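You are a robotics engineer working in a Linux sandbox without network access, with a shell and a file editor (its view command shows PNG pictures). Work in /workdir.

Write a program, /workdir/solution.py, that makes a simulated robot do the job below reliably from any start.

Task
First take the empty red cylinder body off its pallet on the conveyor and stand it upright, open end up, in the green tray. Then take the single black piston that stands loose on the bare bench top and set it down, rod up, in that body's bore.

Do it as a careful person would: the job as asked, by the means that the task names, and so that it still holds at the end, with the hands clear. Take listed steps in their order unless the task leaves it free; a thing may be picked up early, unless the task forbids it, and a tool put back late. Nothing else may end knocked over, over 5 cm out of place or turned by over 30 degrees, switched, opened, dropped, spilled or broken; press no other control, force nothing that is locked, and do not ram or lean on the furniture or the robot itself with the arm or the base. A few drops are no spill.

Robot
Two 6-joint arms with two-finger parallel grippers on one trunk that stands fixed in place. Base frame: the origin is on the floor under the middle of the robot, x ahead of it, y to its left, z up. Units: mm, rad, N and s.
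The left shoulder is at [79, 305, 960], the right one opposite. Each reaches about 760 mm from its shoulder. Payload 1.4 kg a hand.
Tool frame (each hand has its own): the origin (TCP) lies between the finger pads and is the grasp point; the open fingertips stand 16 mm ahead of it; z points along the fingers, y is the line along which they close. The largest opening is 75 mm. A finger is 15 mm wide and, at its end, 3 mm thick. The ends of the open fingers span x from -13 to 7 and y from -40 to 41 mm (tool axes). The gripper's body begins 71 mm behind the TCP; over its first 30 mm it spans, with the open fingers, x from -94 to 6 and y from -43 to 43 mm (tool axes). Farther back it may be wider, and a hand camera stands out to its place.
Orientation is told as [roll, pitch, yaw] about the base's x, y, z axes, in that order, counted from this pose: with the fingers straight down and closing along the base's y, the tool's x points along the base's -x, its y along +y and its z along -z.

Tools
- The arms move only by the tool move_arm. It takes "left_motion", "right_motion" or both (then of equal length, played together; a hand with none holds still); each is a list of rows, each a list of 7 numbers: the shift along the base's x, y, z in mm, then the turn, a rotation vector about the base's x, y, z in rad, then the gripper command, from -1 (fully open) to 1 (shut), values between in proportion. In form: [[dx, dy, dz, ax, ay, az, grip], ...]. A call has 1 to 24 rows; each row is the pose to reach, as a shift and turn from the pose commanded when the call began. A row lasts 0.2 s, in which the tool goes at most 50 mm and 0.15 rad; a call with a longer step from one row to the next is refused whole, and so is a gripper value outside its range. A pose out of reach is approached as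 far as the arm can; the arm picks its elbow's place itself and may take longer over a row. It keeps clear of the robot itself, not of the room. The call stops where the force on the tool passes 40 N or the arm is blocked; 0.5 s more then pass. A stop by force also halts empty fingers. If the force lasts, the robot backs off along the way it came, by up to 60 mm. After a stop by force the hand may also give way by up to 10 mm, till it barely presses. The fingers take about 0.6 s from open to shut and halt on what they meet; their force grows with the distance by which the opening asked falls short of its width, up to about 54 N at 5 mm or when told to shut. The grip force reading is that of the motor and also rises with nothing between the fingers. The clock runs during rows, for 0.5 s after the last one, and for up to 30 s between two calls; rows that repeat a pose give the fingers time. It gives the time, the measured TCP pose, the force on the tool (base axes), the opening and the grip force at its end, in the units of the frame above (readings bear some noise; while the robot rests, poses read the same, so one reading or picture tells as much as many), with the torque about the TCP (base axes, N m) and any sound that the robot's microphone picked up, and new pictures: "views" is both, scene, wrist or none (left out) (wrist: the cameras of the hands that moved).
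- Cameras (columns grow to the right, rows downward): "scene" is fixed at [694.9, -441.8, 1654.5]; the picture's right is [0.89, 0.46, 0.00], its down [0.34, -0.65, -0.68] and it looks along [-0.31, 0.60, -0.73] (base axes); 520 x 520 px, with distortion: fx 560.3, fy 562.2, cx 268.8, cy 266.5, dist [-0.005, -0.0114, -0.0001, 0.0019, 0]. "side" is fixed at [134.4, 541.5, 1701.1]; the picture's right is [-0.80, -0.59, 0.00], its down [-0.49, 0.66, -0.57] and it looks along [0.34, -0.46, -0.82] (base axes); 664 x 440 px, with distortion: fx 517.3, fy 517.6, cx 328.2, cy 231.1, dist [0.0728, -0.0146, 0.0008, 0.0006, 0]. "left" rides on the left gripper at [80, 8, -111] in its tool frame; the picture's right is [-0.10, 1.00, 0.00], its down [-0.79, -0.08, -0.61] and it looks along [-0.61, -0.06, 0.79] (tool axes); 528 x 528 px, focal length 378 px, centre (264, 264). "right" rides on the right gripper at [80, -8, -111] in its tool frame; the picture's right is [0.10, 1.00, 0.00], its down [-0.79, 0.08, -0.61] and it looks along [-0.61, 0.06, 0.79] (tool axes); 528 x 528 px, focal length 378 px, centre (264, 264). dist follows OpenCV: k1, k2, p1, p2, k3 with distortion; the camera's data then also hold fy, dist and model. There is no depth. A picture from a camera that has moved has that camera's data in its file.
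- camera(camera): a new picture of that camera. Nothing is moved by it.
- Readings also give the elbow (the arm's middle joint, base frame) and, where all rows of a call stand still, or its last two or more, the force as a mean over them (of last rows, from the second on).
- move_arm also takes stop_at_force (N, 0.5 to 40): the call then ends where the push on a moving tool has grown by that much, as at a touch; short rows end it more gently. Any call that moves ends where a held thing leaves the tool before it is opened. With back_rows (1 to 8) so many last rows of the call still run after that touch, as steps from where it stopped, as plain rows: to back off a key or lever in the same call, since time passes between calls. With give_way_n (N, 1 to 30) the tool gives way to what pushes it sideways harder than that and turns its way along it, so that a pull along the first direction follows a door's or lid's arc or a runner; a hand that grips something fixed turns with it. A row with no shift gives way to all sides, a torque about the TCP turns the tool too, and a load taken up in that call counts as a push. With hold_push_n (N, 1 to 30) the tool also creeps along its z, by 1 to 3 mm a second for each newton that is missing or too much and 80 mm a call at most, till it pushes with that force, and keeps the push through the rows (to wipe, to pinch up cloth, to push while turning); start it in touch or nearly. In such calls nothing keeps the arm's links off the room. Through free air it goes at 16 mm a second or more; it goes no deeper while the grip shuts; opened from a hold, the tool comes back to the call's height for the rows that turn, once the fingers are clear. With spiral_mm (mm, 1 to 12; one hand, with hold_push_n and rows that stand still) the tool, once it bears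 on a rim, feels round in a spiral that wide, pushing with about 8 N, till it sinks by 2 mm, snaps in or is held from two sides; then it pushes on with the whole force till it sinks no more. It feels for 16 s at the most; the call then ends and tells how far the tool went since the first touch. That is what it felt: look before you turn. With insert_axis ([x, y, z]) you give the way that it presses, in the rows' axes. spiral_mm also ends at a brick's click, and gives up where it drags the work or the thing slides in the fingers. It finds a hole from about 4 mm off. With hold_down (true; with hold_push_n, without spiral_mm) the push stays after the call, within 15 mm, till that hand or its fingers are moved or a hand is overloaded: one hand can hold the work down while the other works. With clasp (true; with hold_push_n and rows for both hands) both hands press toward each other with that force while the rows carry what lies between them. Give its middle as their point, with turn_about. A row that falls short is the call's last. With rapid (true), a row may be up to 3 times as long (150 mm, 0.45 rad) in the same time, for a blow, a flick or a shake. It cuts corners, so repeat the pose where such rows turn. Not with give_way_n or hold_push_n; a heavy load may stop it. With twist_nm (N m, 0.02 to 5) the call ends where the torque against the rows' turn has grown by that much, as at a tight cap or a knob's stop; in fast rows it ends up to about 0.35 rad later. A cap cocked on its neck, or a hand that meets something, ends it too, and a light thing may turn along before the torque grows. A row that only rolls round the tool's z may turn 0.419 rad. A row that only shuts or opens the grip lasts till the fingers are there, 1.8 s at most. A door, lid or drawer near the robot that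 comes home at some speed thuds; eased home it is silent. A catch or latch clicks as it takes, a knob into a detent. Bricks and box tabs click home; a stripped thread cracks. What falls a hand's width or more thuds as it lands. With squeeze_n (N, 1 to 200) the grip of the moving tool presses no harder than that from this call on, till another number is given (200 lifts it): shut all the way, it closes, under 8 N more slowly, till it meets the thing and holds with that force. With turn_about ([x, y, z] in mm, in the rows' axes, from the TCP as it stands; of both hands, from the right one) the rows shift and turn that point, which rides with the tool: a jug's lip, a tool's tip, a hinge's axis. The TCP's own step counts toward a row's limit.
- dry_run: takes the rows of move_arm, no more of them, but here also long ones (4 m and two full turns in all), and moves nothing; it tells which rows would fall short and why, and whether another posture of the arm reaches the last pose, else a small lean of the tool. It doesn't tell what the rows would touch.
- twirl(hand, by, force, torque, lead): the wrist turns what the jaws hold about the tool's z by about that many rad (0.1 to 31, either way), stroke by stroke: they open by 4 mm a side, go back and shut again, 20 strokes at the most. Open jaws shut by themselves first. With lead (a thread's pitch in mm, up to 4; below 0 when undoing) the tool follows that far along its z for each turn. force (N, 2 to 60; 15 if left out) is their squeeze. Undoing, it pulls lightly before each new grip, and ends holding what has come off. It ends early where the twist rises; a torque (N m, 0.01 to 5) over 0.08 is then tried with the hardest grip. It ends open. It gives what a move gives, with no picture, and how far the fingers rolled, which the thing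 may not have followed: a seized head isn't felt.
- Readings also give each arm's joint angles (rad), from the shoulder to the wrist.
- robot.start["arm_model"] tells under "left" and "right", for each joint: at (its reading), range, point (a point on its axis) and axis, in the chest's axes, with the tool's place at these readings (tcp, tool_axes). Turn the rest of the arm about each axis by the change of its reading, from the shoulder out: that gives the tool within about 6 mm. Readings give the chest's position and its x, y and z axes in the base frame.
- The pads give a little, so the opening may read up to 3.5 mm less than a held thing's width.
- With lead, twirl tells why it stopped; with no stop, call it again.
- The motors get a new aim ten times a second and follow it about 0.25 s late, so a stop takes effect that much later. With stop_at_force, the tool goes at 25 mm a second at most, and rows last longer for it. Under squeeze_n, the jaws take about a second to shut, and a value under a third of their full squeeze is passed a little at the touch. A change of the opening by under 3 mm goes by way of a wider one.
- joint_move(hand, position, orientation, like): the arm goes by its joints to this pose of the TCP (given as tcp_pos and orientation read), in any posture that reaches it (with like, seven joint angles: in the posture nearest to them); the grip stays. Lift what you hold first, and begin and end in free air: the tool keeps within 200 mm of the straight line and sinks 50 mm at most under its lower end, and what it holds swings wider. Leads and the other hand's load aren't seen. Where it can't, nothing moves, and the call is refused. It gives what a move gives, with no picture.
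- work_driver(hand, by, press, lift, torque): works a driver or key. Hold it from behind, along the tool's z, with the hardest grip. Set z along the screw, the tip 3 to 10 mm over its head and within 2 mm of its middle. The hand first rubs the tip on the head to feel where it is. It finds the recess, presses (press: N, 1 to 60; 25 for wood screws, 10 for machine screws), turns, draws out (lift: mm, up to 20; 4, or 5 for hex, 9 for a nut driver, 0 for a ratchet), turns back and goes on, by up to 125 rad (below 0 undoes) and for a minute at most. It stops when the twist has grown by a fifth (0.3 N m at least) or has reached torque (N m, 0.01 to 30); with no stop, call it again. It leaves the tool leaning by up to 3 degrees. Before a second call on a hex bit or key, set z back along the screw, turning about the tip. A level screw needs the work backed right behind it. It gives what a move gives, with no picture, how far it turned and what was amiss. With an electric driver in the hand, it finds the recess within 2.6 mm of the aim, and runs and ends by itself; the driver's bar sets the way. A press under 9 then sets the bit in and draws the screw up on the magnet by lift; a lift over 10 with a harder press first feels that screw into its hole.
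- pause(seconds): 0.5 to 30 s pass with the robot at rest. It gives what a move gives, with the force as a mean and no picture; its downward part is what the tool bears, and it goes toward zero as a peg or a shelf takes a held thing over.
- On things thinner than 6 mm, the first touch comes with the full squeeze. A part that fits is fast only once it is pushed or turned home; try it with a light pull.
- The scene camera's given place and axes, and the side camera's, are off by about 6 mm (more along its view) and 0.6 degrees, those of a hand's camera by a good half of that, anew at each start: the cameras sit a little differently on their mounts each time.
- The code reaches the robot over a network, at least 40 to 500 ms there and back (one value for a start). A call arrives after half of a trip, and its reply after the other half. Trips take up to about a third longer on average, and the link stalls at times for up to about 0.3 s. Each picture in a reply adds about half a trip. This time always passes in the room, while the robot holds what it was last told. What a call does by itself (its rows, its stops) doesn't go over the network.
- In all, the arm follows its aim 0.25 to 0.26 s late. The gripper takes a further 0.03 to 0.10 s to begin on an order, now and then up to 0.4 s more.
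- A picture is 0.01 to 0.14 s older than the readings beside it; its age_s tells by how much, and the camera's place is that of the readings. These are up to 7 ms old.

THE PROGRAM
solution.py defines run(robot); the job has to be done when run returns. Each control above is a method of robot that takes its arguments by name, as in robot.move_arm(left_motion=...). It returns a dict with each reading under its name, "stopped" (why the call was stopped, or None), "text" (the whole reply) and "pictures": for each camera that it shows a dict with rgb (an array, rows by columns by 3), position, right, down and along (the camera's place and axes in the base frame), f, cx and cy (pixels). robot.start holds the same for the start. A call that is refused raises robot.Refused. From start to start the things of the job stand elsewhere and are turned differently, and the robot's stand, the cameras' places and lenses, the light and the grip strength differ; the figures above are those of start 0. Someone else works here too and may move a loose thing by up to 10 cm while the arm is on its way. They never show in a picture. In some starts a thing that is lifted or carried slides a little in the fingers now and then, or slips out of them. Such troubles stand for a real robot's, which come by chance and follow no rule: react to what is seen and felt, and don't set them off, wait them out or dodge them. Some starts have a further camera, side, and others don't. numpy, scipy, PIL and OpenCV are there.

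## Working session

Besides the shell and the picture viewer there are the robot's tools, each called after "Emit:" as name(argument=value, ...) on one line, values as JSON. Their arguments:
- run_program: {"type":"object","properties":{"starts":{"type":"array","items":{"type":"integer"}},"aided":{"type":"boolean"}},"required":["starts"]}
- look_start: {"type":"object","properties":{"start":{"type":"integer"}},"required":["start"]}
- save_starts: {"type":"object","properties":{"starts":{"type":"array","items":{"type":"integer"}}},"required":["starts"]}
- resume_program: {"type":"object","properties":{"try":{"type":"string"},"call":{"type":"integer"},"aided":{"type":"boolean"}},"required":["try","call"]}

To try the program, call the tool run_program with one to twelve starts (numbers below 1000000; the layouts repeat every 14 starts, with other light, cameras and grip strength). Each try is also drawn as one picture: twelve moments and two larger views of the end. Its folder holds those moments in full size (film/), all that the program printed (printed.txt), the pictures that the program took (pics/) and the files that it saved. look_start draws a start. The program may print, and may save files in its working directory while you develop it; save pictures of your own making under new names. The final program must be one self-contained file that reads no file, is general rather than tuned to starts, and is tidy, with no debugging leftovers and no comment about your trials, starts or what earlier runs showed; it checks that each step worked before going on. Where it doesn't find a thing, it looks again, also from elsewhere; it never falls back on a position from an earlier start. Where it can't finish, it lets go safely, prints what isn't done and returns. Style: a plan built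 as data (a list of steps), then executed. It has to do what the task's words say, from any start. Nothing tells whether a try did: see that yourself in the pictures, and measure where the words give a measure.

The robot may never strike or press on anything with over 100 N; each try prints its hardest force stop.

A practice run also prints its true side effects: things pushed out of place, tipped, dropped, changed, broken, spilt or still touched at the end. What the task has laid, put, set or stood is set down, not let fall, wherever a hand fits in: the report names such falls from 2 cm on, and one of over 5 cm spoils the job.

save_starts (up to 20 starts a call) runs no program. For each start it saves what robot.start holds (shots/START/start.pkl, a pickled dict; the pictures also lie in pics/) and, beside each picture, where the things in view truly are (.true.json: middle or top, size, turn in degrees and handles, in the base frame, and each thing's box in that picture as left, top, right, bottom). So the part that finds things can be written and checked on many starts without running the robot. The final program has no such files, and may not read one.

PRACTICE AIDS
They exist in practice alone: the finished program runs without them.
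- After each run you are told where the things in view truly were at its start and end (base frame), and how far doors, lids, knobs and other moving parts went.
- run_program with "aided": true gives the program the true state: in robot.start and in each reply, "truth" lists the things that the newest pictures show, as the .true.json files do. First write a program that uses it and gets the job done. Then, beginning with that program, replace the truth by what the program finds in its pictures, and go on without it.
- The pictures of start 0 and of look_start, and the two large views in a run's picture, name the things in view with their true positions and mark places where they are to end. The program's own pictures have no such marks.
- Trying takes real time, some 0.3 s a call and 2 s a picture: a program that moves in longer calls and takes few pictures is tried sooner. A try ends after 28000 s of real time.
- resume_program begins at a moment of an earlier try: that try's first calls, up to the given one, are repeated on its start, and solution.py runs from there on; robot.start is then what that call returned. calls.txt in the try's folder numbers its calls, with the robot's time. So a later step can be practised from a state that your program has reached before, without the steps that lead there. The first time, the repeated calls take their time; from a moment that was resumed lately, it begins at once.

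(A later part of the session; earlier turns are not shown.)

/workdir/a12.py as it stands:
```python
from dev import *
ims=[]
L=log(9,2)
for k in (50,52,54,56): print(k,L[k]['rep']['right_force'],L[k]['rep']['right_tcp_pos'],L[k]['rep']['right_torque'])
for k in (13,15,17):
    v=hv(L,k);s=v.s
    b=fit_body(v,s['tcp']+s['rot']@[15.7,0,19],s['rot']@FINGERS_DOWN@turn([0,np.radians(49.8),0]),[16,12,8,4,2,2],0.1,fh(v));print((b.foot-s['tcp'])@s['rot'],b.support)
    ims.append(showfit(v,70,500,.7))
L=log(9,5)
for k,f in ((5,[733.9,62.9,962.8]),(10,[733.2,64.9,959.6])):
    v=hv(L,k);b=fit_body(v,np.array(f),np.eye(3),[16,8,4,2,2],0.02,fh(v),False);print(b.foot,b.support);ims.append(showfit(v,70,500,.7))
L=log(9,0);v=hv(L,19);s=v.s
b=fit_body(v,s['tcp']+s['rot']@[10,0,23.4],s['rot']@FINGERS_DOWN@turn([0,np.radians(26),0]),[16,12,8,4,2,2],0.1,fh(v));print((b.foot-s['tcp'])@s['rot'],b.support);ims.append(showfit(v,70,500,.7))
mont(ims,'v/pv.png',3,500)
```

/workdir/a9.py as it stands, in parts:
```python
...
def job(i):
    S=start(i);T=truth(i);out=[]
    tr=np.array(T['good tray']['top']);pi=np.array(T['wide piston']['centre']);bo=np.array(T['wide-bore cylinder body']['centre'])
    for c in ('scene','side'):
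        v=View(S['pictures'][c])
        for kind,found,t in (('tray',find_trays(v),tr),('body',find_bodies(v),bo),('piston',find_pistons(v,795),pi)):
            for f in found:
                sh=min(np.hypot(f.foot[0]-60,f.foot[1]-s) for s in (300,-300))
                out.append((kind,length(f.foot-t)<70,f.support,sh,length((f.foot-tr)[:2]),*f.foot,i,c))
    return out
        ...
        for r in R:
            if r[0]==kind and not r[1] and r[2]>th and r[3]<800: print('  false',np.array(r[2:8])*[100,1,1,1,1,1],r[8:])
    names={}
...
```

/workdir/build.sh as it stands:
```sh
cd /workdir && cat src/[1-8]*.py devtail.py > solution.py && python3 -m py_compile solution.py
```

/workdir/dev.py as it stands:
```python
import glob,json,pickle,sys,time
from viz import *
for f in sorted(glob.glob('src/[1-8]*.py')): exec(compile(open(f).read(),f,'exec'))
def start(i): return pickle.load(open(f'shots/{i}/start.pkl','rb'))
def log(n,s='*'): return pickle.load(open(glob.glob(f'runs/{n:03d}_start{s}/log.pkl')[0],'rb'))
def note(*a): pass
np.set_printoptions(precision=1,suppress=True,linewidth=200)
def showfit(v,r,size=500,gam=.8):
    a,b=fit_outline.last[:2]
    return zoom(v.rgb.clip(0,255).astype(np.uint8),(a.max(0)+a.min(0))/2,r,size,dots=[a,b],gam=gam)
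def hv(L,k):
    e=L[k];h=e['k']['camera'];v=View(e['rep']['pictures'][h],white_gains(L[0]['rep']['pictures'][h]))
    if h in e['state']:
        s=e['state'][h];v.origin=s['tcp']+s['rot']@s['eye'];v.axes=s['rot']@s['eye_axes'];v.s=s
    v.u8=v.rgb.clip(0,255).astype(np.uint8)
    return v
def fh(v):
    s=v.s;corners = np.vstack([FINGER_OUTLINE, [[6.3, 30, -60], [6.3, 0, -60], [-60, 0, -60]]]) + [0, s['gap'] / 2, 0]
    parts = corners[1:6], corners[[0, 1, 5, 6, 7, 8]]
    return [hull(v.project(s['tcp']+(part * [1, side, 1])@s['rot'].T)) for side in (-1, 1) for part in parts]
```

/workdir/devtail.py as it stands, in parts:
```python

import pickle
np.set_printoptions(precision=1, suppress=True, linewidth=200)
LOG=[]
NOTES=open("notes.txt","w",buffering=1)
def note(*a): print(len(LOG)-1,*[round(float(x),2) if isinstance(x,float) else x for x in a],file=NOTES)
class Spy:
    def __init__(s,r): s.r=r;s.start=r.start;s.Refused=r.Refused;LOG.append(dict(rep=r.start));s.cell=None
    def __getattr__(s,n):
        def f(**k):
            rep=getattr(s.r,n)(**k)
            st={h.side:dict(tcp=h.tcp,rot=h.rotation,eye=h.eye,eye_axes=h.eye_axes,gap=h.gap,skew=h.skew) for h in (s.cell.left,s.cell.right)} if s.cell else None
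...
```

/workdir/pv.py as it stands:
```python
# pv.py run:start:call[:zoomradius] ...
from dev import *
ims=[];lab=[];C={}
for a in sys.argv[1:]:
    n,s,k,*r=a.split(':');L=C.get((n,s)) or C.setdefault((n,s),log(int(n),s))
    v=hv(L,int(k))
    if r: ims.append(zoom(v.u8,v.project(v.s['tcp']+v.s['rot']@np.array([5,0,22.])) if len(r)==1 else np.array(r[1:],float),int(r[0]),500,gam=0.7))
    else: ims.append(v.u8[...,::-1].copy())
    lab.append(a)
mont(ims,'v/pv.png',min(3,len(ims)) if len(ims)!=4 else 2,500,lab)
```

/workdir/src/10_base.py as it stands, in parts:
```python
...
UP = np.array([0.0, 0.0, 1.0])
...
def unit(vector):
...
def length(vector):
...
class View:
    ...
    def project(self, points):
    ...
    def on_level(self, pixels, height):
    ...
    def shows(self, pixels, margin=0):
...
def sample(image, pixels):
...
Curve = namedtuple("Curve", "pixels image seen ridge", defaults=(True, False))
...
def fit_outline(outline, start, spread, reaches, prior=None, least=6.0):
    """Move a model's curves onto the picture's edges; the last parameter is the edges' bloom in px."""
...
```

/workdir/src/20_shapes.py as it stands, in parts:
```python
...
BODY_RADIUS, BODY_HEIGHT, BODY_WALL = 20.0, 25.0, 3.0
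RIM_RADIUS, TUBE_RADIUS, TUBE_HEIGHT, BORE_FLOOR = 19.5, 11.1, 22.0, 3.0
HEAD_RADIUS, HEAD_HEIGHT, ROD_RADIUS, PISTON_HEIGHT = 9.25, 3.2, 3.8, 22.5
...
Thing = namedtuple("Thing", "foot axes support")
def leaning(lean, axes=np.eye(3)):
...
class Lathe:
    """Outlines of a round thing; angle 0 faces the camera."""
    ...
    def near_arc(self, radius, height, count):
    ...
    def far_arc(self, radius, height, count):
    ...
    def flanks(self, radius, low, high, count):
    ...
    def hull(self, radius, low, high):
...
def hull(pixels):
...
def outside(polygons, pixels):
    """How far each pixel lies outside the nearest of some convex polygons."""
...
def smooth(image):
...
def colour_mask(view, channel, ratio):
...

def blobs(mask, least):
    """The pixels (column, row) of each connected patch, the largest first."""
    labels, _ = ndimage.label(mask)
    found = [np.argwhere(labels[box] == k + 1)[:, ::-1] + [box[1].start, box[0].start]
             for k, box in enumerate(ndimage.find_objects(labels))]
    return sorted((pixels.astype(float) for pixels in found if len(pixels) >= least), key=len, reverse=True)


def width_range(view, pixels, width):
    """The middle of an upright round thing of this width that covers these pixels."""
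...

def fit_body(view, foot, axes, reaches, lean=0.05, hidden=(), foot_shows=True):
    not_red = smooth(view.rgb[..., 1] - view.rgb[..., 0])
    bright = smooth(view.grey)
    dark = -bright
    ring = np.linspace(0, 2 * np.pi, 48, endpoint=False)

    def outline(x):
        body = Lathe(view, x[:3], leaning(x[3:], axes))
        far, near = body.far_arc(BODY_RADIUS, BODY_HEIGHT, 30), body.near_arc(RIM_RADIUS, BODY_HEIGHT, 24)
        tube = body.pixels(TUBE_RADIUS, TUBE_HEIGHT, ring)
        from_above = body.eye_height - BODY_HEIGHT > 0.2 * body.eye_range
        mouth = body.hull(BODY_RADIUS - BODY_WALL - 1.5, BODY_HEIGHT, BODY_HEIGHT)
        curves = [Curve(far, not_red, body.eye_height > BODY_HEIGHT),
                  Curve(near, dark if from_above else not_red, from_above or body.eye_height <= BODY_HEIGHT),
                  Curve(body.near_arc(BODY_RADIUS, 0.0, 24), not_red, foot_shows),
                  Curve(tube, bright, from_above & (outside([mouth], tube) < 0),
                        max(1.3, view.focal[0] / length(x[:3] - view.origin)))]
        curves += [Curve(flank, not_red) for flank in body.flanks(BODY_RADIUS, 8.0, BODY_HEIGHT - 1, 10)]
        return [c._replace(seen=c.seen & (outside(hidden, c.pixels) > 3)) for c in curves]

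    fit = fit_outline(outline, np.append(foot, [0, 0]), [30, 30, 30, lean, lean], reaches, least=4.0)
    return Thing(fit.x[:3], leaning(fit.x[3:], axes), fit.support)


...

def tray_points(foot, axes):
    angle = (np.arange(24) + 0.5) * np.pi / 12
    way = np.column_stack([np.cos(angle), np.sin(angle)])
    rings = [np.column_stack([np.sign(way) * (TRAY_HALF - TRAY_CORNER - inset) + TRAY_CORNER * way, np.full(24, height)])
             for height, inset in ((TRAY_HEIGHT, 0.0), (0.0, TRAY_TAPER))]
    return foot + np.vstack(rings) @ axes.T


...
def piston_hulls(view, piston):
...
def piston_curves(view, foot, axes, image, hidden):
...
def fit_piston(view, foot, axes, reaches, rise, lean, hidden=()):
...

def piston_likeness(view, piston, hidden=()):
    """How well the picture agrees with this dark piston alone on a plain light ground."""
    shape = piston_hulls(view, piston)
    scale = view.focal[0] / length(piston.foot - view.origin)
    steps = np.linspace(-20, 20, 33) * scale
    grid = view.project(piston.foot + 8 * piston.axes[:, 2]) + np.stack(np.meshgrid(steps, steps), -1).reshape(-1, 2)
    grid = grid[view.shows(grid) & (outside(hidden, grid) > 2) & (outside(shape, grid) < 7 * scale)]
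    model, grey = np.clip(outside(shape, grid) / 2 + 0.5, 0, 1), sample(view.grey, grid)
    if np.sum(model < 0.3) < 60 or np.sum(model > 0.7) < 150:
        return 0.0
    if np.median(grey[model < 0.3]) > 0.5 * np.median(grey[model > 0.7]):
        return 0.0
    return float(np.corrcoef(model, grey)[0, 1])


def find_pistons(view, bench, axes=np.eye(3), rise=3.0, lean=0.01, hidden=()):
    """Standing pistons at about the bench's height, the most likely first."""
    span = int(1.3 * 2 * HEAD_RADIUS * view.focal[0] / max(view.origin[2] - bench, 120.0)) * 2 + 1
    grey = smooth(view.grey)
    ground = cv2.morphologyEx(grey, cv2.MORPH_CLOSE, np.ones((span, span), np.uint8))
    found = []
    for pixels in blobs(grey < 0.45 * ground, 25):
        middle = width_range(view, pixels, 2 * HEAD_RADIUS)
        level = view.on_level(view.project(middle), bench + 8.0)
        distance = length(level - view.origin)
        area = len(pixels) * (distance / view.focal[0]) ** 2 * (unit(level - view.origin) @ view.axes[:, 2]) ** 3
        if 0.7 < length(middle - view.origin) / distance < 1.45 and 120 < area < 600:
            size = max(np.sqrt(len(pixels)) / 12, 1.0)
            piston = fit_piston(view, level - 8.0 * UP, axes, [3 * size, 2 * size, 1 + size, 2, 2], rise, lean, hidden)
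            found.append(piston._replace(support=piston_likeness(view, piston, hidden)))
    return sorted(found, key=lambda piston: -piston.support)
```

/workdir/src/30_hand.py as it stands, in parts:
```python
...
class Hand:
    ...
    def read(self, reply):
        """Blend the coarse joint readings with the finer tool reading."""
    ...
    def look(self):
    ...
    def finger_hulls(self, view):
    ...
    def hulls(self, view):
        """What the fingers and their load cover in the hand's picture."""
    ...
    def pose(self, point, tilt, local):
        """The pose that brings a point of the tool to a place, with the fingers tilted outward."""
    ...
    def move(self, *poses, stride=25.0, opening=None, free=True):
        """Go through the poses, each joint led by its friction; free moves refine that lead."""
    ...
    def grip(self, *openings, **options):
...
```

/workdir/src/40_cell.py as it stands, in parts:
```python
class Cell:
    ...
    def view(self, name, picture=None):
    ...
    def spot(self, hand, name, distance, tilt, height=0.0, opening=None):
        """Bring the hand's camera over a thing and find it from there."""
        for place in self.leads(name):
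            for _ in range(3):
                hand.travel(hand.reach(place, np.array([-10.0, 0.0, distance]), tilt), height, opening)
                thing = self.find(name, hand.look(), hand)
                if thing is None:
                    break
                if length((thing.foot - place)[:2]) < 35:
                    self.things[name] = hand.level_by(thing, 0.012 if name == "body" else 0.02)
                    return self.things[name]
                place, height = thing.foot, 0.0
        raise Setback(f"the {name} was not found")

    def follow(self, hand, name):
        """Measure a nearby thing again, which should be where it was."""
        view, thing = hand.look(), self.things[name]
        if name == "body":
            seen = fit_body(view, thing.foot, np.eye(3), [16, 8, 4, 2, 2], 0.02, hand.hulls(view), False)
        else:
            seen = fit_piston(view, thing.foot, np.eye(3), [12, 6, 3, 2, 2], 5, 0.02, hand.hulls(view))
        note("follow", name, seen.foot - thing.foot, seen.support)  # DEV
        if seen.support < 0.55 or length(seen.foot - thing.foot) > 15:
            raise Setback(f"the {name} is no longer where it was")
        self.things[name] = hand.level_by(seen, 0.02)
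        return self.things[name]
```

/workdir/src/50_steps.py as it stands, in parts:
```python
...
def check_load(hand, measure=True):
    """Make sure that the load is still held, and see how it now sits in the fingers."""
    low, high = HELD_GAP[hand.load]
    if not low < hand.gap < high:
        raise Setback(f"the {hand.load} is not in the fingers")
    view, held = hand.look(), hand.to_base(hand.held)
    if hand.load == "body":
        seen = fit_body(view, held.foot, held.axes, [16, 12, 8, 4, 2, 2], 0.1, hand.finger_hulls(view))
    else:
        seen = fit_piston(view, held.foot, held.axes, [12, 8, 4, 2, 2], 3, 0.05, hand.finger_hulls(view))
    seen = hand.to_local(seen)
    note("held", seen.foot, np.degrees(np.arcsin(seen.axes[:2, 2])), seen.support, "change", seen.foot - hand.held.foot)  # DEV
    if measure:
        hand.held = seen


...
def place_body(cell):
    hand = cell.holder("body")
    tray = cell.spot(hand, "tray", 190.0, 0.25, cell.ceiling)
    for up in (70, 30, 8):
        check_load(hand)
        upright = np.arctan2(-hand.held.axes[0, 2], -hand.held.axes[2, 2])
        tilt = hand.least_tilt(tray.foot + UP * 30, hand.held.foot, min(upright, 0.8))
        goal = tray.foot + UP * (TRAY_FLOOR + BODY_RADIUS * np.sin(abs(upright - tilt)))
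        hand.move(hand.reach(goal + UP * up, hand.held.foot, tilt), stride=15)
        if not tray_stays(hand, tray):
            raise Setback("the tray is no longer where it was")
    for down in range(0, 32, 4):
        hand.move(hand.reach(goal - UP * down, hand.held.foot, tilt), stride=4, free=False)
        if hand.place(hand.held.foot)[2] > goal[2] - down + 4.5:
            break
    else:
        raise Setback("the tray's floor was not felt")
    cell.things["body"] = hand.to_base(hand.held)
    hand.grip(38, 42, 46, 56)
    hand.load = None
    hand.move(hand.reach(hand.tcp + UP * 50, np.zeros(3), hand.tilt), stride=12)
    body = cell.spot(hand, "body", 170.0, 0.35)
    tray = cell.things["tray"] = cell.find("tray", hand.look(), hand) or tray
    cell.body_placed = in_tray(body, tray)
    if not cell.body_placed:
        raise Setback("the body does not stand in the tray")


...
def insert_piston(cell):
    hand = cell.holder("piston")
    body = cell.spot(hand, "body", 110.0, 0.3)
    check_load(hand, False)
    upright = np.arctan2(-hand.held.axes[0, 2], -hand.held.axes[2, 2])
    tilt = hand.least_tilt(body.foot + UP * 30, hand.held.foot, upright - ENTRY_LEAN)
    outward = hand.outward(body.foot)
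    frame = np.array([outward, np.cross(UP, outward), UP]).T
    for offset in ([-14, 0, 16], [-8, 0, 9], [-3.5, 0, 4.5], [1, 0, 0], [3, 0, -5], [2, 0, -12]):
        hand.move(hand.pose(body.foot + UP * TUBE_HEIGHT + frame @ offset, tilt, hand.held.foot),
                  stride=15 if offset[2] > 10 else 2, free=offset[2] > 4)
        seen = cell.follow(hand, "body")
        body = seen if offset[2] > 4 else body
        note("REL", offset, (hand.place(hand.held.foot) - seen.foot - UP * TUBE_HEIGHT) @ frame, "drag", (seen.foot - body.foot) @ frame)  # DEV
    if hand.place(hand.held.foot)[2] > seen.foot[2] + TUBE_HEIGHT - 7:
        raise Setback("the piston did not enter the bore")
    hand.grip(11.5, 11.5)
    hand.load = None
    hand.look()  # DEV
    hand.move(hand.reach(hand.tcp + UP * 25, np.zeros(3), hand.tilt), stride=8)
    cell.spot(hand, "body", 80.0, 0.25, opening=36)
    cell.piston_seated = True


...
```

View /workdir/v/pv.png

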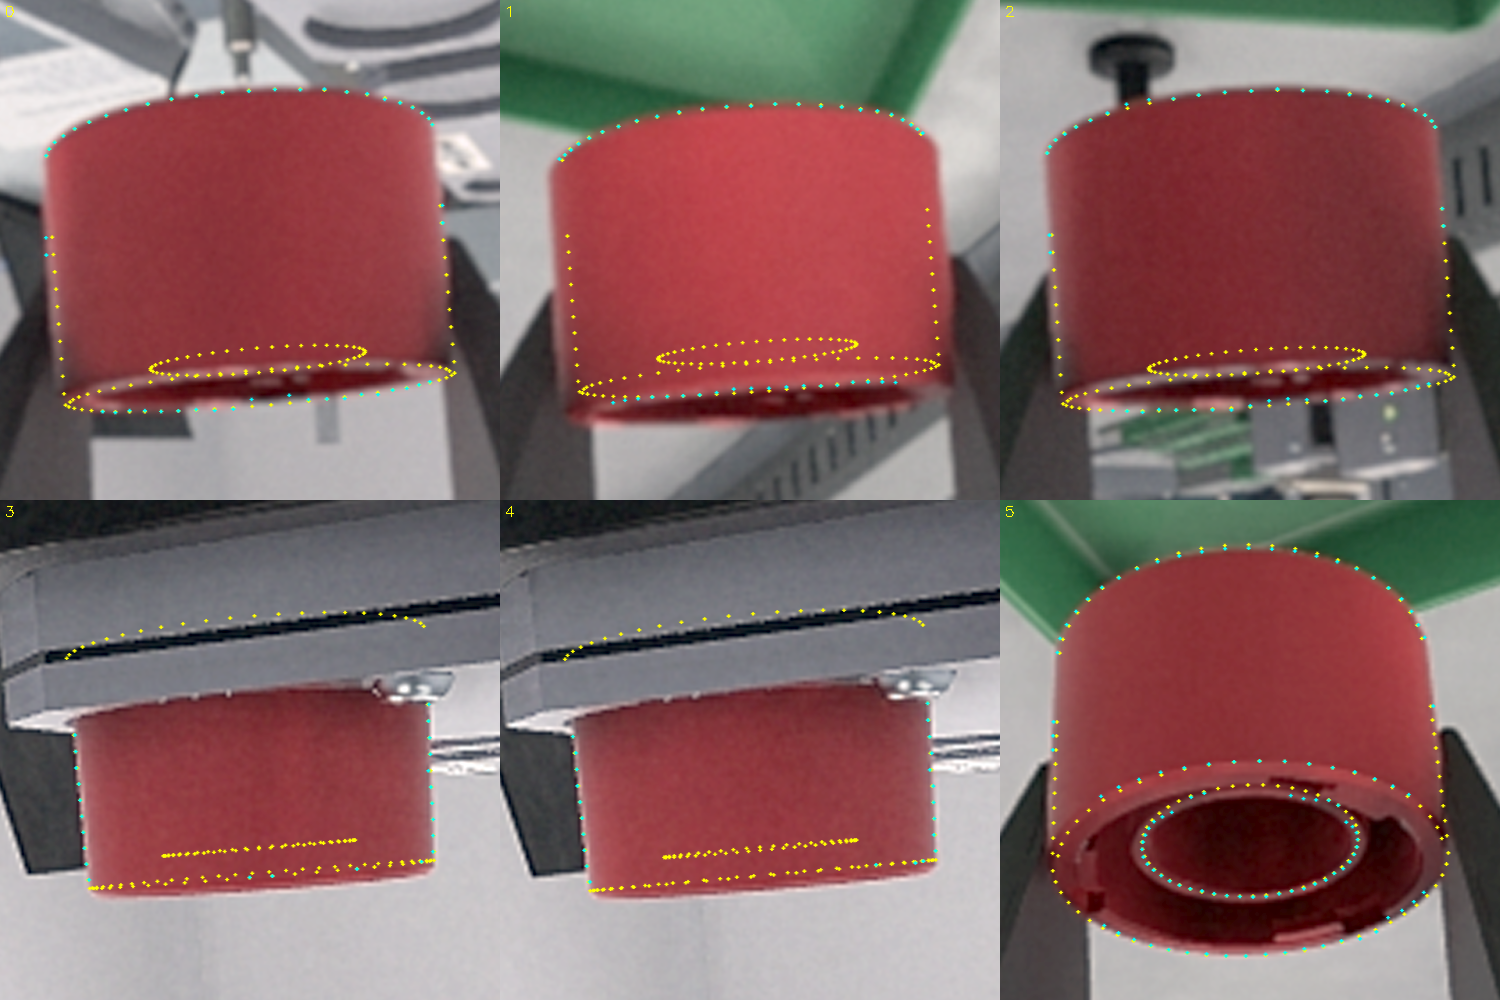

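```bash
cd /workdir && python3 - <<'EOF'
p='src/20_shapes.py';s=open(p).read()
a=s.index('def fit_body');b=s.index('def tray_points')
s=s[:a]+'''def fit_body(view, foot, axes, reach, lean, hidden=(), foot_shows=False):
    """Fit the body's silhouette to the red patch, then all its edges to the picture."""
    bright = smooth(view.grey)
    dark = -bright
    ring = np.linspace(0, 2 * np.pi, 48, endpoint=False)

    def outline(x, not_red, details):
        body = Lathe(view, x[:3], leaning(x[3:], axes))
        above = body.eye_height - BODY_HEIGHT
        top = body.far_arc(BODY_RADIUS, BODY_HEIGHT, 30) if above > 0 else body.near_arc(RIM_RADIUS, BODY_HEIGHT, 30)[::-1]
        curves = [Curve(top, not_red), Curve(body.near_arc(BODY_RADIUS, 0.0, 24), not_red, foot_shows)]
        curves += [Curve(flank, not_red) for flank in body.flanks(BODY_RADIUS, 2 if foot_shows else 8, BODY_HEIGHT - 2, 12)]
        if details:
            tube = body.pixels(TUBE_RADIUS, TUBE_HEIGHT, ring)
            mouth = body.hull(BODY_RADIUS - BODY_WALL - 1.5, BODY_HEIGHT, BODY_HEIGHT)
            curves += [Curve(body.near_arc(RIM_RADIUS, BODY_HEIGHT, 24), dark),
                       Curve(tube, bright, outside([mouth], tube) < 0, max(1.3, view.focal[0] / length(foot - view.origin)))]
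        return [c._replace(seen=c.seen & (outside(hidden, c.pixels) > 3)) for c in curves]

    start, spread, lathe = np.append(foot, [0, 0]), [30, 30, 30, lean, lean], Lathe(view, foot, axes)
    patch, tint = smooth(-100 * np.float32(red_mask(view))), smooth(view.rgb[..., 1] - view.rgb[..., 0])
    from_above = lathe.eye_height - BODY_HEIGHT > 0.2 * lathe.eye_range
    fit = fit_outline(lambda x: outline(x, patch, False), start, spread, [reach, 0.5 * reach + 1, 3])
    fit = fit_outline(lambda x: outline(x, tint, from_above), fit.x, spread, [3, 3, 2, 2], start, 4.0)
    return Thing(fit.x[:3], leaning(fit.x[3:], axes), fit.support)


def find_bodies(view, lean=0.01, hidden=()):
    found = []
    for pixels in blobs(red_mask(view), 80)[:6]:
        foot = width_range(view, pixels, 2 * BODY_RADIUS) - UP * 0.55 * BODY_HEIGHT
        found.append(fit_body(view, foot, np.eye(3), 2 + np.sqrt(len(pixels)) / 8, lean, hidden))
    return sorted(found, key=lambda body: -body.support)


'''+s[b:]
s=s.replace('''def blobs(mask''','''def red_mask(view):
    return colour_mask(view, 0, 1.4)


def blobs(mask''')
a=s.index('def piston_likeness')
s=s[:a]+'''def piston_likeness(view, piston, hidden=()):
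    """The share of the head's or the rod's outline, whichever is less, along which black meets a lighter ground."""
    grey = smooth(view.grey)
    step = max(1.6, 1.3 * view.focal[0] / length(piston.foot - view.origin))
    shares = []
    for curve in piston_curves(view, piston.foot, piston.axes, grey, hidden):
        normal = unit(np.gradient(curve.pixels, axis=0))[:, ::-1] * [-step, step]
        inner, outer, beyond = (sample(grey, curve.pixels + k * normal) for k in (-1, 1, 2.2))
        shares.append(np.clip(np.log(np.minimum(outer, beyond) / (inner + 3) + 1e-3) / 0.6, 0, 1)[curve.seen & view.shows(curve.pixels)])
    head, rod = np.concatenate(shares[:2]), np.concatenate(shares[2:])
    if len(head) < 20:
        return 0.0
    return float(min(head.mean(), (rod.sum() + 2) / (len(rod) + 2)))


def dark_patches(view, bench):
    """The places on the bench of dark patches that have about a piston's size."""
    span = int(1.3 * 2 * HEAD_RADIUS * view.focal[0] / max(view.origin[2] - bench, 150.0)) * 2 + 1
    grey = smooth(view.grey)
    ground = cv2.morphologyEx(grey, cv2.MORPH_CLOSE, np.ones((span, span), np.uint8))
    thin = max(span // 20, 1)
    grey = cv2.morphologyEx(grey, cv2.MORPH_CLOSE, cv2.getStructuringElement(cv2.MORPH_ELLIPSE, (2 * thin + 1,) * 2))
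    places = []
    for level in (0.5, 0.35, 0.25):
        for pixels in blobs(grey < level * ground, 25):
            middle = width_range(view, pixels, 2 * HEAD_RADIUS)
            place = view.on_level(view.project(middle), bench + 8.0)
            distance = length(place - view.origin)
            area = len(pixels) * (distance / view.focal[0]) ** 2 * (unit(place - view.origin) @ view.axes[:, 2]) ** 3
            if 0.7 < length(middle - view.origin) / distance < 1.45 and 120 < area < 600:
                if all(length(place - other) > 5 for other in places):
                    places.append(place)
    return places


def find_pistons(view, bench, rise=3.0, lean=0.01, hidden=()):
    """Standing pistons at about the bench's height, the most likely first."""
    found = []
    for place in dark_patches(view, bench):
        size = max(1.4 * view.focal[0] / length(place - view.origin), 1.0)
        piston = fit_piston(view, place - 8.0 * UP, np.eye(3), [3 * size, 2 * size, 1 + size, 2, 2], rise, lean, hidden)
        found.append(piston._replace(support=(piston.support + piston_likeness(view, piston, hidden)) / 2))
    return sorted(found, key=lambda piston: -piston.support)
'''
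open(p,'w').write(s)
p='src/40_cell.py';s=open(p).read()
s=s.replace("[16, 8, 4, 2, 2], 0.02, hand.hulls(view), False)","24, 0.02, hand.hulls(view))")
s=s.replace("np.array([-10.0, 0.0, distance])","np.array([-15.0, 0.0, distance])")
open(p,'w').write(s)
p='src/50_steps.py';s=open(p).read()
s=s.replace("[16, 12, 8, 4, 2, 2], 0.1, hand.finger_hulls(view))","24, 0.1, hand.finger_hulls(view), True)")
a=s.index("    for offset in ([-14");b=s.index("        seen = cell.follow(hand, \"body\")")
s=s[:a]+'''    for offset, share in (([-14, 0, 16], 0), ([-8, 0, 9], 0), ([-3.5, 0, 4.5], 0), ([1, 0, 0], 0), ([2.5, 0, -6], 0), ([1, 0, -9], 0.9), ([1, 0, -13], 0.9)):
        hand.move(hand.pose(body.foot + UP * TUBE_HEIGHT + frame @ offset, tilt + share * (upright - tilt), hand.held.foot),
                  stride=15 if offset[2] > 10 else 12 if share else 2, free=offset[2] > 4)
'''+s[b:]
s=s.replace("hand.grip(11.5, 11.5)","hand.grip(3.5, 7.0, 10.5)")
s=s.replace('''    hand.grip(38, 42, 46, 56)
''','''    hand.look()  # DEV
    hand.grip(38, 42, 46, 56)
    hand.look()  # DEV
''')
open(p,'w').write(s)
EOF
cat >> a12.py <<'EOF'
L=log(9,0)
for k in (33,38,40,42,44,46):
    v=hv(L,k);print(k,[(p.foot,round(p.support,2)) for p in find_pistons(v,794,10,.05,fh(v))[:3]])
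EOF
sed -i 's/\[16,12,8,4,2,2\],0.1,fh(v))/24,0.1,fh(v),True)/; s/\[16,8,4,2,2\]/24/' a12.py; python3 a12.py; sed -i 's/Pool(8)/Pool(2)/; s/(.tray.,find_trays(v),tr),//; s/((.tray.,.5),/(/; /names={}/,$d' a9.py; time OMP_NUM_THREADS=1 python3 a9.py
```

```text
50 [-4.6, -1.3, -0.3] [426.4, -103.6, 841.9] [-0.01, -0.01, 0.01]
52 [-3.7, -1.4, 0.5] [428.8, -103.2, 838.0] [-0.01, 0.0, 0.02]
54 [0.9, 0.0, 3.0] [427.8, -102.2, 832.3] [-0.05, 0.07, -0.02]
56 [-0.9, -1.1, 1.8] [427.4, -102.6, 833.2] [0.0, 0.03, 0.03]
[15.8 -0.  18.9] 0.8727272727272727
[15.8 -0.1 19.2] 0.8333333333333334
[16.2  0.1 18. ] 0.9074074074074074
[730.4  66.3 963. ] 1.0
[731.1  68.6 962.9] 1.0
[ 9.7 -0.4 24. ] 0.7433628318584071
33 [(array([676.5, -50.9, 786.6]), np.float64(0.88)), (array([883.4, 347.1, 789.2]), np.float64(0.52)), (array([802. , 407.8, 787.8]), np.float64(0.42))]
38 [(array([674.9, -49.9, 785.3]), np.float64(0.93)), (array([885.2, 358.1, 784.7]), np.float64(0.56)), (array([944.6, -60.3, 793.9]), np.float64(0.42))]
40 [(array([674.3, -49.7, 784.5]), np.float64(0.86)), (array([1048.8,  205.7,  788.1]), np.float64(0.76)), (array([1006.3,  795.1,  795.8]), np.float64(0.64))]
42 [(array([672.1, -47.1, 784. ]), np.float64(0.82)), (array([823.2, 270.4, 795.3]), np.float64(0.64)), (array([803.8, 159.7, 793.3]), np.float64(0.52))]
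44 [(array([678.4, -48.7, 782. ]), np.float64(0.95)), (array([859.8, 549.6, 797.9]), np.float64(0.66)), (array([1058.1,   56.3,  788.1]), np.float64(0.47))]
46 [(array([668.8, -56.5, 788.8]), np.float64(0.83)), (array([1106.1,    8.5,  799.1]), np.float64(0.7)), (array([1586.9, -274.9,  792.4]), np.float64(0.46))]
body true 119 [ 70. 464. 234. 523.  43. 933.] [ 98. 741. 424. 758. 293. 995.]
  false [  69.  783.  878.  647. -818.  871.] (4, 'side')
  false [  62.  791.  769.  635. -844.  897.] (16, 'scene')
  false [  75.  665.  358.  698.  110. 1010.] (39, 'side')
  false [  60.  782.  753.  640. -825.  917.] (44, 'scene')
  false [  61.  745.  710.  639. -768.  868.] (48, 'side')
piston true 120 [  94.  308.   92.  359. -316.  794.] [100. 665. 317. 683. -33. 795.]
  false [  93.  481.  787. -235. -680.  795.] (1, 'side')
  false [ 78. 175. 327. 222. 234. 795.] (4, 'scene')
  false [  75.  690.  406.  749. -266.  795.] (4, 'side')
  false [  87.  331.  640.  -60. -609.  795.] (5, 'scene')
  false [ 80. 146. 400. 179. 215. 795.] (6, 'scene')
  false [ 76. 367. 520. 402. 433. 795.] (6, 'scene')
  false [  87.  472. 1051. -385.  456.  795.] (7, 'side')
  false [  84.  653. 1052. -176. -909.  795.] (7, 'side')
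  false [  78.  370.  751. -278.  150.  795.] (8, 'side')
  false [ 79. 305. 568. -68. -23. 795.] (9, 'side')
  false [  77.  474. 1029.  -56.  760.  795.] (9, 'side')
  false [  86.  529.  930. -198. -762.  795.] (12, 'side')
  false [  87.  251.  730.    4. -545.  795.] (14, 'side')
  false [  80.  357.  892. -246. -484.  795.] (14, 'side')
  false [ 75. 637. 300. 691. 218. 796.] (14, 'side')
  false [  88.  517.  885. -184. -756.  795.] (16, 'side')
  false [  88.  517.  885. -184. -756.  795.] (16, 'side')
  false [ 83. 250. 544. -43. -72. 795.] (18, 'side')
  false [ 91. 624. 350. 676. 199. 795.] (21, 'side')
  false [ 84. 134. 474.  76. 167. 795.] (22, 'side')
  false [  76.  592.  969. -116. -865.  795.] (23, 'scene')
  false [  82.  334.  618.  -10. -626.  795.] (27, 'scene')
  false [  77.  630. 1177. -148.  895.  795.] (29, 'side')
  false [  89.  433.  795. -117. -695.  795.] (30, 'side')
  false [  81.  554. 1114. -262.  751.  795.] (31, 'side')
  false [ 75. 788. 443. 829. 129. 795.] (34, 'side')
  false [ 75. 739. 315. 755. -49. 795.] (34, 'side')
  false [  86.  143.  389.    6. -168.  795.] (36, 'side')
  false [ 84. 118. 382. 170. 257. 795.] (46, 'side')
  false [  77.  482.  842.   -3. -778.  795.] (49, 'scene')
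  false [  83.  579.  688.  231. -853.  795.] (50, 'scene')
  false [  75.  138.  428.   48. -437.  795.] (50, 'side')
  false [  78.  589.  810.  209. -869.  795.] (51, 'scene')
  false [  80.  660.  380.  706. -164.  795.] (53, 'side')
  false [  78.  296.  637.  106. -592.  795.] (53, 'side')
  false [  80.  500.  918. -240. -701.  796.] (54, 'scene')
  false [ 89. 689. 259. 715. -88. 796.] (54, 'side')
  false [  77.  680.  414.  731. -411.  795.] (54, 'side')
  false [  91.  425.  725. -173. -655.  795.] (57, 'scene')
  false [  85.  468. 1004. -171.  707.  795.] (58, 'side')
  false [  89.  704. 1259. -452.  784.  796.] (59, 'scene')
real	1m20.183s
user	2m29.917s
sys	0m0.599s
```

```bash
cd /workdir && python3 - <<'EOF'
p='src/20_shapes.py';s=open(p).read()
s=s.replace('''def dark_patches(''','''def bareness(view, place, hidden):
    """How far the ground round a place is of one light grey."""
    angle, radius = np.meshgrid(np.arange(24) * np.pi / 12, [17, 21, 25, 29])
    ring = view.project(place + np.stack([radius * np.cos(angle), radius * np.sin(angle), 0 * angle], -1).reshape(-1, 3))
    ground = sample(smooth(view.grey), ring[view.shows(ring) & (outside(hidden, ring) > 2)])
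    if len(ground) < 20 or np.percentile(ground, 70) < 0.7 * np.median(view.grey):
        return 0.0
    return min(np.mean(np.abs(ground / np.percentile(ground, 70) - 1) < 0.14) / 0.6, 1.0)


def dark_patches(''')
s=s.replace('''        found.append(piston._replace(support=(piston.support + piston_likeness(view, piston, hidden)) / 2))
''','''        bare = bareness(view, piston.foot, [*hidden, *piston_hulls(view, piston)])
        found.append(piston._replace(support=(piston.support + piston_likeness(view, piston, hidden) + bare) / 3))
''')
open(p,'w').write(s)
EOF
python3 a12.py | tail -6; sed -i "s/('body',find_bodies(v),bo),//; s/,pi)):/,pi),):/; s/(('body',.55),('piston',.75))/(('piston',.75),)/; s/r\[3\]<800/r[3]<800 and r[4]<450 and r[5]>200/" a9.py; OMP_NUM_THREADS=1 python3 a9.py; sh build.sh
```

```text
33 [(array([676.5, -50.9, 786.6]), np.float64(0.86)), (array([945.9, -63.6, 794.5]), np.float64(0.6)), (array([875. , 454.4, 798.8]), np.float64(0.47))]
38 [(array([674.9, -49.9, 785.3]), np.float64(0.88)), (array([944.6, -60.3, 793.9]), np.float64(0.62)), (array([748.7, 100.4, 772.8]), np.float64(0.5))]
40 [(array([674.3, -49.7, 784.5]), np.float64(0.84)), (array([1006.3,  795.1,  795.8]), np.float64(0.76)), (array([1048.8,  205.7,  788.1]), np.float64(0.72))]
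42 [(array([672.1, -47.1, 784. ]), np.float64(0.79)), (array([823.2, 270.4, 795.3]), np.float64(0.66)), (array([1028.8,   50.5,  800.4]), np.float64(0.52))]
44 [(array([678.4, -48.7, 782. ]), np.float64(0.94)), (array([859.8, 549.6, 797.9]), np.float64(0.69)), (array([1058.1,   56.3,  788.1]), np.float64(0.59))]
46 [(array([1586.9, -274.9,  792.4]), np.float64(0.63)), (array([668.8, -56.5, 788.8]), np.float64(0.63)), (array([1063.7,  578.5,  791.3]), np.float64(0.61))]
piston true 120 [  94.  308.   92.  359. -316.  794.] [100. 665. 317. 683. -33. 795.]
  false [  78.  545.  186.  595. -193.  795.] (6, 'scene')
  false [  76.  608.  320.  666. -355.  795.] (8, 'scene')
  false [  76.  290.  414.  240. -527.  795.] (13, 'scene')
  false [ 76. 637. 300. 691. 218. 796.] (14, 'side')
  false [  81.  261.  324.  268. -457.  795.] (19, 'scene')
  false [  78.  568.  283.  627. -327.  795.] (19, 'side')
  false [ 75. 748. 394. 752.  18. 795.] (25, 'scene')
  false [  77.  562.  264.  611. -188.  795.] (32, 'side')
  false [  80.  557.  204.  609. -204.  795.] (34, 'side')
  false [ 77. 775. 373. 807.  91. 795.] (37, 'scene')
  false [  79.  561.  296.  619. -347.  795.] (40, 'side')
  false [  80.  244.  331.  249. -455.  795.] (45, 'scene')
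  false [  81.  552.  292.  609. -349.  795.] (54, 'side')
```

Emit:
run_program(starts=[5,0,1,4])

```text
start 5: the program ran to its end; ended at 106 s after 80 calls; force stops 0; side effects: none; picture: runs/010_start5/film.png
truly, at the start (base frame, mm): wide-bore cylinder body middle [731.0, 68.0, 972.0], turned 10.0 degrees; good tray top [398.0, -161.0, 793.0], turned -18.0 degrees; wide piston middle [550.0, -206.0, 801.0], turned 85.0 degrees; pallet body bore top [731.0, 68.0, 962.0], turned -90.0 degrees; parts tray middle [398.0, -161.0, 802.0], turned -18.0 degrees; fallen cylinder cap middle [766.0, -362.0, 795.0], turned -70.0 degrees; workpiece pallet middle [784.0, 100.0, 947.0], turned -90.0 degrees
truly, at the end (base frame, mm): wide-bore cylinder body middle [410.0, -165.0, 806.0], turned -28.0 degrees; good tray top [398.0, -161.0, 793.0], turned -19.0 degrees; wide piston middle [410.0, -166.0, 808.0], turned 94.0 degrees; pallet body bore top [410.0, -165.0, 797.0], turned -128.0 degrees; parts tray middle [398.0, -161.0, 802.0], turned -19.0 degrees
truly, parts that move: station cabinet left door turns from 0 (shut) to 88 (open) degrees: 0 at the start, 0 to 0 on the way, 0 at the end
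Could not take the piston: the fingers did not settle round the piston.
Done: the body stands in the tray with the piston in its bore.

start 0: the program ran to its end; ended at 130 s after 68 calls; force stops 0; side effects: none; picture: runs/010_start0/film.png
truly, at the start (base frame, mm): wide-bore cylinder body middle [539.0, 282.0, 972.0], turned 55.0 degrees; good tray top [521.0, -29.0, 793.0], turned -17.0 degrees; wide piston middle [668.0, -56.0, 801.0], turned -121.0 degrees; pallet body bore top [539.0, 282.0, 962.0], turned -45.0 degrees; workpiece pallet middle [555.0, 343.0, 947.0], turned -45.0 degrees; parts tray middle [521.0, -29.0, 802.0], turned -17.0 degrees; workpiece pallet middle [677.0, 465.0, 947.0], turned -45.0 degrees
truly, at the end (base frame, mm): wide-bore cylinder body middle [518.0, -29.0, 806.0], turned 22.0 degrees; good tray top [521.0, -29.0, 793.0], turned -17.0 degrees; wide piston middle [518.0, -29.0, 808.0], turned -84.0 degrees; pallet body bore top [518.0, -29.0, 797.0], turned -78.0 degrees; workpiece pallet middle [555.0, 343.0, 947.0], turned -45.0 degrees; workpiece pallet middle [677.0, 465.0, 947.0], turned -45.0 degrees
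truly, parts that move: left clamp knob turns from 0 (shut) to 90 (open) degrees: 0 at the start, 0 to 0 on the way, 0 at the end; right clamp knob turns from 0 (shut) to 90 (open) degrees: 0 at the start, 0 to 0 on the way, 0 at the end; spring shuttle slides from 0 (shut) to 69 (open) mm: 0 at the start, 0 to 0 on the way, 0 at the end
Done: the body stands in the tray with the piston in its bore.

start 1: the program ran to its end; ended at 121 s after 75 calls; force stops 0; side effects: none; picture: runs/010_start1/film.png
truly, at the start (base frame, mm): wide-bore cylinder body middle [681.0, 68.0, 972.0], turned 10.0 degrees; good tray top [362.0, -166.0, 793.0], turned -106.0 degrees; wide piston middle [440.0, -295.0, 801.0], turned 5.0 degrees; pallet body bore top [681.0, 68.0, 962.0], turned -90.0 degrees; parts tray middle [362.0, -166.0, 802.0], turned -106.0 degrees; fallen cylinder cap middle [716.0, -362.0, 795.0], turned -70.0 degrees; workpiece pallet middle [734.0, 100.0, 947.0], turned -90.0 degrees
truly, at the end (base frame, mm): wide-bore cylinder body middle [370.0, -167.0, 806.0], turned -11.0 degrees; good tray top [362.0, -166.0, 793.0], turned -106.0 degrees; wide piston middle [370.0, -167.0, 808.0], turned 45.0 degrees; pallet body bore top [370.0, -167.0, 797.0], turned -111.0 degrees; parts tray middle [362.0, -166.0, 802.0], turned -106.0 degrees
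truly, parts that move: spring shuttle slides from 0 (shut) to 69 (open) mm: 0 at the start, 0 to 0 on the way, 0 at the end; station cabinet left door turns from 0 (shut) to 88 (open) degrees: 0 at the start, 0 to 0 on the way, 0 at the end
Could not take the piston: the piston is no longer where it was.
Done: the body stands in the tray with the piston in its bore.

start 4: the program ran to its end; ended at 119 s after 74 calls; force stops 0; side effects: none; picture: runs/010_start4/film.png
truly, at the start (base frame, mm): wide-bore cylinder body middle [681.0, 218.0, 972.0], turned 10.0 degrees; good tray top [488.0, 45.0, 793.0], turned -170.0 degrees; wide piston middle [474.0, -201.0, 801.0], turned 155.0 degrees; pallet body bore top [681.0, 218.0, 962.0], turned -90.0 degrees; fallen cylinder cap middle [716.0, -212.0, 795.0], turned -70.0 degrees; parts tray middle [488.0, 45.0, 802.0], turned -170.0 degrees; workpiece pallet middle [734.0, 250.0, 947.0], turned -90.0 degrees
truly, at the end (base frame, mm): wide-bore cylinder body middle [493.0, 46.0, 806.0], turned -14.0 degrees; good tray top [488.0, 44.0, 793.0], turned -170.0 degrees; wide piston middle [493.0, 46.0, 808.0], turned 176.0 degrees; pallet body bore top [493.0, 46.0, 797.0], turned -114.0 degrees; cap feed button middle [590.0, -645.0, 840.0], slid to -0.0 (shut 0.0, open 4.0); workpiece pallet middle [734.0, 250.0, 947.0], turned -90.0 degrees; parts tray middle [488.0, 44.0, 802.0], turned -170.0 degrees
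truly, parts that move: right clamp knob turns from 0 (shut) to 90 (open) degrees: 0 at the start, 0 to 0 on the way, 0 at the end; cap feed button slides from 0 (shut) to 4 (open) mm: -0 at the start, -0 to -0 on the way, -0 at the end; left clamp knob turns from 0 (shut) to 90 (open) degrees: 0 at the start, 0 to 0 on the way, 0 at the end; spring shuttle slides from 0 (shut) to 69 (open) mm: 0 at the start, 0 to 0 on the way, 0 at the end; station cabinet left door turns from 0 (shut) to 88 (open) degrees: 0 at the start, 0 to 0 on the way, 0 at the end
Could not take the piston: the piston is no longer where it was.
Done: the body stands in the tray with the piston in its bore.
```

```bash
cd /workdir && for s in 5 0 1 4; do echo "== $s"; grep -E "REL" runs/010_start$s/notes.txt | tail -5 | cut -c1-100; grep "find body" runs/010_start$s/notes.txt | tail -3 | cut -c1-70; done; for s in 5 1 4; do echo "== $s"; grep -vE " level | move " runs/010_start$s/notes.txt | sed -n '/STEP take the piston/,/STEP set/p' | cut -c1-110; done
```

```text
== 5
66 REL [-3.5, 0, 4.5] [-2.8  1.2  3.2] drag [0. 0. 0.]
68 REL [1, 0, 0] [-0.4  1.3  0.9] drag [ 0.1 -0.4 -0.3]
70 REL [2.5, 0, -6] [ 1.3 -0.  -4.8] drag [ 1.1 -0.7 -0.1]
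72 REL [1, 0, -9] [  0.9  -0.2 -10.2] drag [4.6 0.  6.5]
74 REL [1, 0, -13] [  1.1  -0.2 -10.7] drag [7.7 0.3 5.8]
30 find body [(array([ 402. , -180.2,  796.4]), 0.94), (array([ 513.6,
60 find body [(array([ 399.4, -160.3,  799. ]), 0.98)]
79 find body [(array([ 412.6, -155. ,  798.8]), 0.99)]
== 0
54 REL [-3.5, 0, 4.5] [-5.4 -0.3  3.9] drag [0. 0. 0.]
56 REL [1, 0, 0] [ 1.6 -0.1 -1.3] drag [-0.8 -0.1  0.9]
58 REL [2.5, 0, -6] [ 4.6  0.1 -6.4] drag [-0.  -0.6  1.2]
60 REL [1, 0, -9] [  5.1   0.2 -11.4] drag [-4.3 -0.4  0.8]
62 REL [1, 0, -13] [  6.1  -0.2 -13. ] drag [-5.   0.9  0. ]
30 find body [(array([521.7, -28.3, 796.3]), 0.97)]
48 find body [(array([516.4, -23.8, 792.6]), 0.96), (array([800.4, 670
67 find body [(array([518.9, -27.9, 793.4]), 0.96), (array([753.4, 533
== 1
61 REL [-3.5, 0, 4.5] [-3.1 -0.2  4.5] drag [0. 0. 0.]
63 REL [1, 0, 0] [ 0.4 -0.2  0.1] drag [0.  0.9 0.3]
65 REL [2.5, 0, -6] [ 1.3  0.1 -5.9] drag [ 1.8 -0.4  0.6]
67 REL [1, 0, -9] [ 1.2 -0.2 -6.5] drag [ 0.7  0.3 -1.7]
69 REL [1, 0, -13] [  0.7   0.  -10.9] drag [-1.3 -0.3 -1.9]
31 find body [(array([ 366.4, -181.3,  799.2]), 0.93), (array([ 424.4,
55 find body [(array([ 364.8, -167.3,  788.7]), 0.96)]
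74 find body [(array([ 371. , -167.1,  791. ]), 0.98)]
== 4
59 REL [-3.5, 0, 4.5] [-2.9  1.7  3.9] drag [0. 0. 0.]
61 REL [1, 0, 0] [0.2 0.7 0. ] drag [ 0.2 -0.1  0.1]
63 REL [2.5, 0, -6] [ 1.   0.2 -2.3] drag [4.5 0.2 0. ]
65 REL [1, 0, -9] [ -0.3   0.2 -11.2] drag [1.5 0.8 0.5]
67 REL [1, 0, -13] [ -0.2   0.2 -11.8] drag [3.6 0.3 0.1]
32 find body [(array([492.7,  41.9, 792.8]), 0.96), (array([ 594.7, -5
53 find body [(array([488.5,  46.5, 792. ]), 0.96), (array([876.1, 161
72 find body [(array([493.2,  46.4, 793. ]), 0.96)]
== 5
30 STEP take the piston
34 find piston [(array([ 563.6, -199.6,  793.8]), 1.0), (array([ 463.5, -137.4,  792.6]), 0.44), (array([773.8
36 follow piston [2.7 0.5 6.7] 0.98
36 miss [-24.5  -4.4  19.2]
38 follow piston [-1.8 -0.9  0.9] 0.97
38 miss [-6.6 -1.1 12.1]
40 follow piston [ 1.7 -0.1 -0.6] 0.97
40 miss [-3.1 -0.4 -0.6]
42 follow piston [-0.4  0.2  0.7] 0.95
42 miss [ 1.9 -0.3 -0.4]
44 follow piston [-0.1  0.2  1.1] 0.94
44 miss [-1.7 -0.2 -3.2]
46 follow piston [ 0.2  0.  -0.2] 0.94
46 miss [-1.4 -0.4 -3.2]
46 SETBACK the fingers did not settle round the piston
47 STEP take the piston
49 find piston [(array([ 549.9, -198.8,  792.1]), 1.0), (array([ 601.7, -296.1,  797.8]), 0.24), (array([ 733.
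51 follow piston [ 5.6 -0.6  5.3] 0.98
51 miss [-25.3  -3.6  22.1]
53 follow piston [-1.5 -1.   0.8] 0.97
53 miss [-8.1  0.1 10.9]
55 follow piston [ 0.5 -0.3  0.5] 0.95
55 miss [-0.1 -0.7 -1. ]
58 held [ 8.6  0.  21.1] [-30.7   0.2] 0.95 change [ 2.2 -0.7 -2.2]
58 STEP set the piston into the bore
== 1
31 STEP take the piston
35 find piston [(array([ 439.9, -288.3,  787.3]), 1.0), (array([ 705.7, -312.4,  801.4]), 0.45), (array([ 641.
37 find piston [(array([ 438.6, -289.6,  785.8]), 1.0), (array([ 428.5, -117.3,  794. ]), 0.5), (array([ 702.2
39 follow piston [-0.  0. -0.] 0.02
39 SETBACK the piston is no longer where it was
40 STEP take the piston
42 find piston [(array([ 492. , -268.5,  783.7]), 1.0), (array([ 712.6, -315.2,  796.8]), 0.44), (array([ 659.
44 find piston [(array([ 490. , -269. ,  786.5]), 1.0), (array([664.5, -43.6, 783.2]), 0.61), (array([ 613.1, 
46 follow piston [ 5.7 -1.9 -2.6] 1.0
46 miss [-26.5  -0.2  29.5]
48 follow piston [0.3 0.1 0.2] 0.97
48 miss [-5.8 -0.4 12.4]
50 follow piston [ 1.5  0.  -0. ] 0.97
50 miss [-0.7 -0.7  0.3]
53 held [11.6  0.  21.8] [-31.6  -0.1] 0.95 change [ 5.  -0.6 -3. ]
53 STEP set the piston into the bore
== 4
32 STEP take the piston
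35 find piston [(array([ 475.2, -196.3,  787.6]), 1.0), (array([600.1, -56.9, 791.1]), 0.3), (array([ 727.3, -
37 follow piston [15.2  0.1  1.5] 0.04
37 SETBACK the piston is no longer where it was
38 STEP take the piston
40 find piston [(array([474.2, -96.1, 785.6]), 1.0), (array([ 613.3, -117.4,  807.8]), 0.49), (array([828.8, -
42 find piston [(array([479.8, -97.3, 787.8]), 1.0), (array([473.3,  45.3, 779.9]), 0.44), (array([ 776.8, -15
44 follow piston [ 5.7 -2.   2.6] 0.96
44 miss [-22.2  -7.5  26.2]
46 follow piston [-0.   1.7 -0.6] 0.88
46 miss [-6.6 -4.5 14. ]
48 follow piston [1.  0.6 0.2] 0.97
48 miss [-0.4 -1.1  0.1]
51 held [13.   0.1 19.2] [-45.   -0.2] 0.93 change [ 3.8 -0.7 -3.6]
51 STEP set the piston into the bore
```

```bash
cd /workdir && grep -E "^(4[0-9]) .*(held|miss|follow)" runs/010_start0/notes.txt; grep -E "^(6[89]|7[0-9]) .*(level|move|follow)" runs/010_start5/notes.txt; python3 pv.py 10:5:70:90 10:5:72:90 10:5:74:90 10:5:76:90 10:1:50:70 10:1:53:70 10:0:43:70 10:0:46:70 10:0:58:90
```

```text
41 follow piston [-0.8  0.1  1.4] 0.93
41 miss [ 0.5  0.1 -3.4]
43 follow piston [ 0.2 -0.2 -0.5] 0.96
43 miss [-0.6 -0.5  1.2]
46 held [ 7.5  0.4 25.5] [-42.4  -0.3] 0.86 change [-1.8  0.1  1.5]
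48 held [ 9.8  0.1 20.4] [-41.   -0.3] 1.0 change [ 2.3 -0.2 -5. ]
68 follow body [ 0.2 -0.4 -0.3] 0.92
68 right level [0.6 0.3] skew [-0.6  4.6  3.8] foot [ 402.2 -162.2  797.6] 0.92
69 right move [ 409.  -159.   836.1] tilt 9 err [ 0.2 -0.7  1.1] [ -1.  10.  -3. -12.   2.  -5.] [ 0.  1.  0. -1.  1. -1.] gap 6.7
70 follow body [0.9 0.1 0.2] 0.91
70 right level [0.7 0. ] skew [-0.5  4.5  3.8] foot [ 403.2 -162.1  797.8] 0.91
71 right move [ 400.5 -162.5  833.6] tilt 29 err [3.8 1.5 5.2] [-2. -4. 13. -1. -5. -0.] [ 1. -1.  1. -1.  1. -1.] gap 6.7
72 follow body [2.9 1.9 6.6] 0.95
72 right level [0.2 0.4] skew [-0.6  4.3  4.1] foot [ 406.2 -160.1  804.4] 0.95
73 right move [ 400.5 -162.5  829.6] tilt 30 err [6.4 2.8 8.1] [-3. 26. 13.  9. -7.  0.] [-1.  1.  1. -1. -1. -1.] gap 6.7
74 follow body [ 2.7  1.4 -0.7] 0.95
74 right level [0.3 0.1] skew [-0.6  4.2  4.1] foot [ 408.9 -158.7  803.7] 0.95
77 right move [ 407.7 -158.8  862.1] tilt 31 err [ 0.2 -0.8 -0.5] [ -3. -12. -13.  11.   0.   4.] [ 0. -1. -1.  1.  1.  1.] gap 10.3
78 right move [ 377.1 -171.6  877.5] tilt 14 err [-0.2  1.8  0.2] [ 1.  8. -6.  5.  1.  0.] [ 1.  1. -1.  1. -1.  1.] gap 36.3
79 right level [-0.  -0.4] skew [-0.3  4.3  4.2] foot [ 412.7 -155.4  798.8] 0.99
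```

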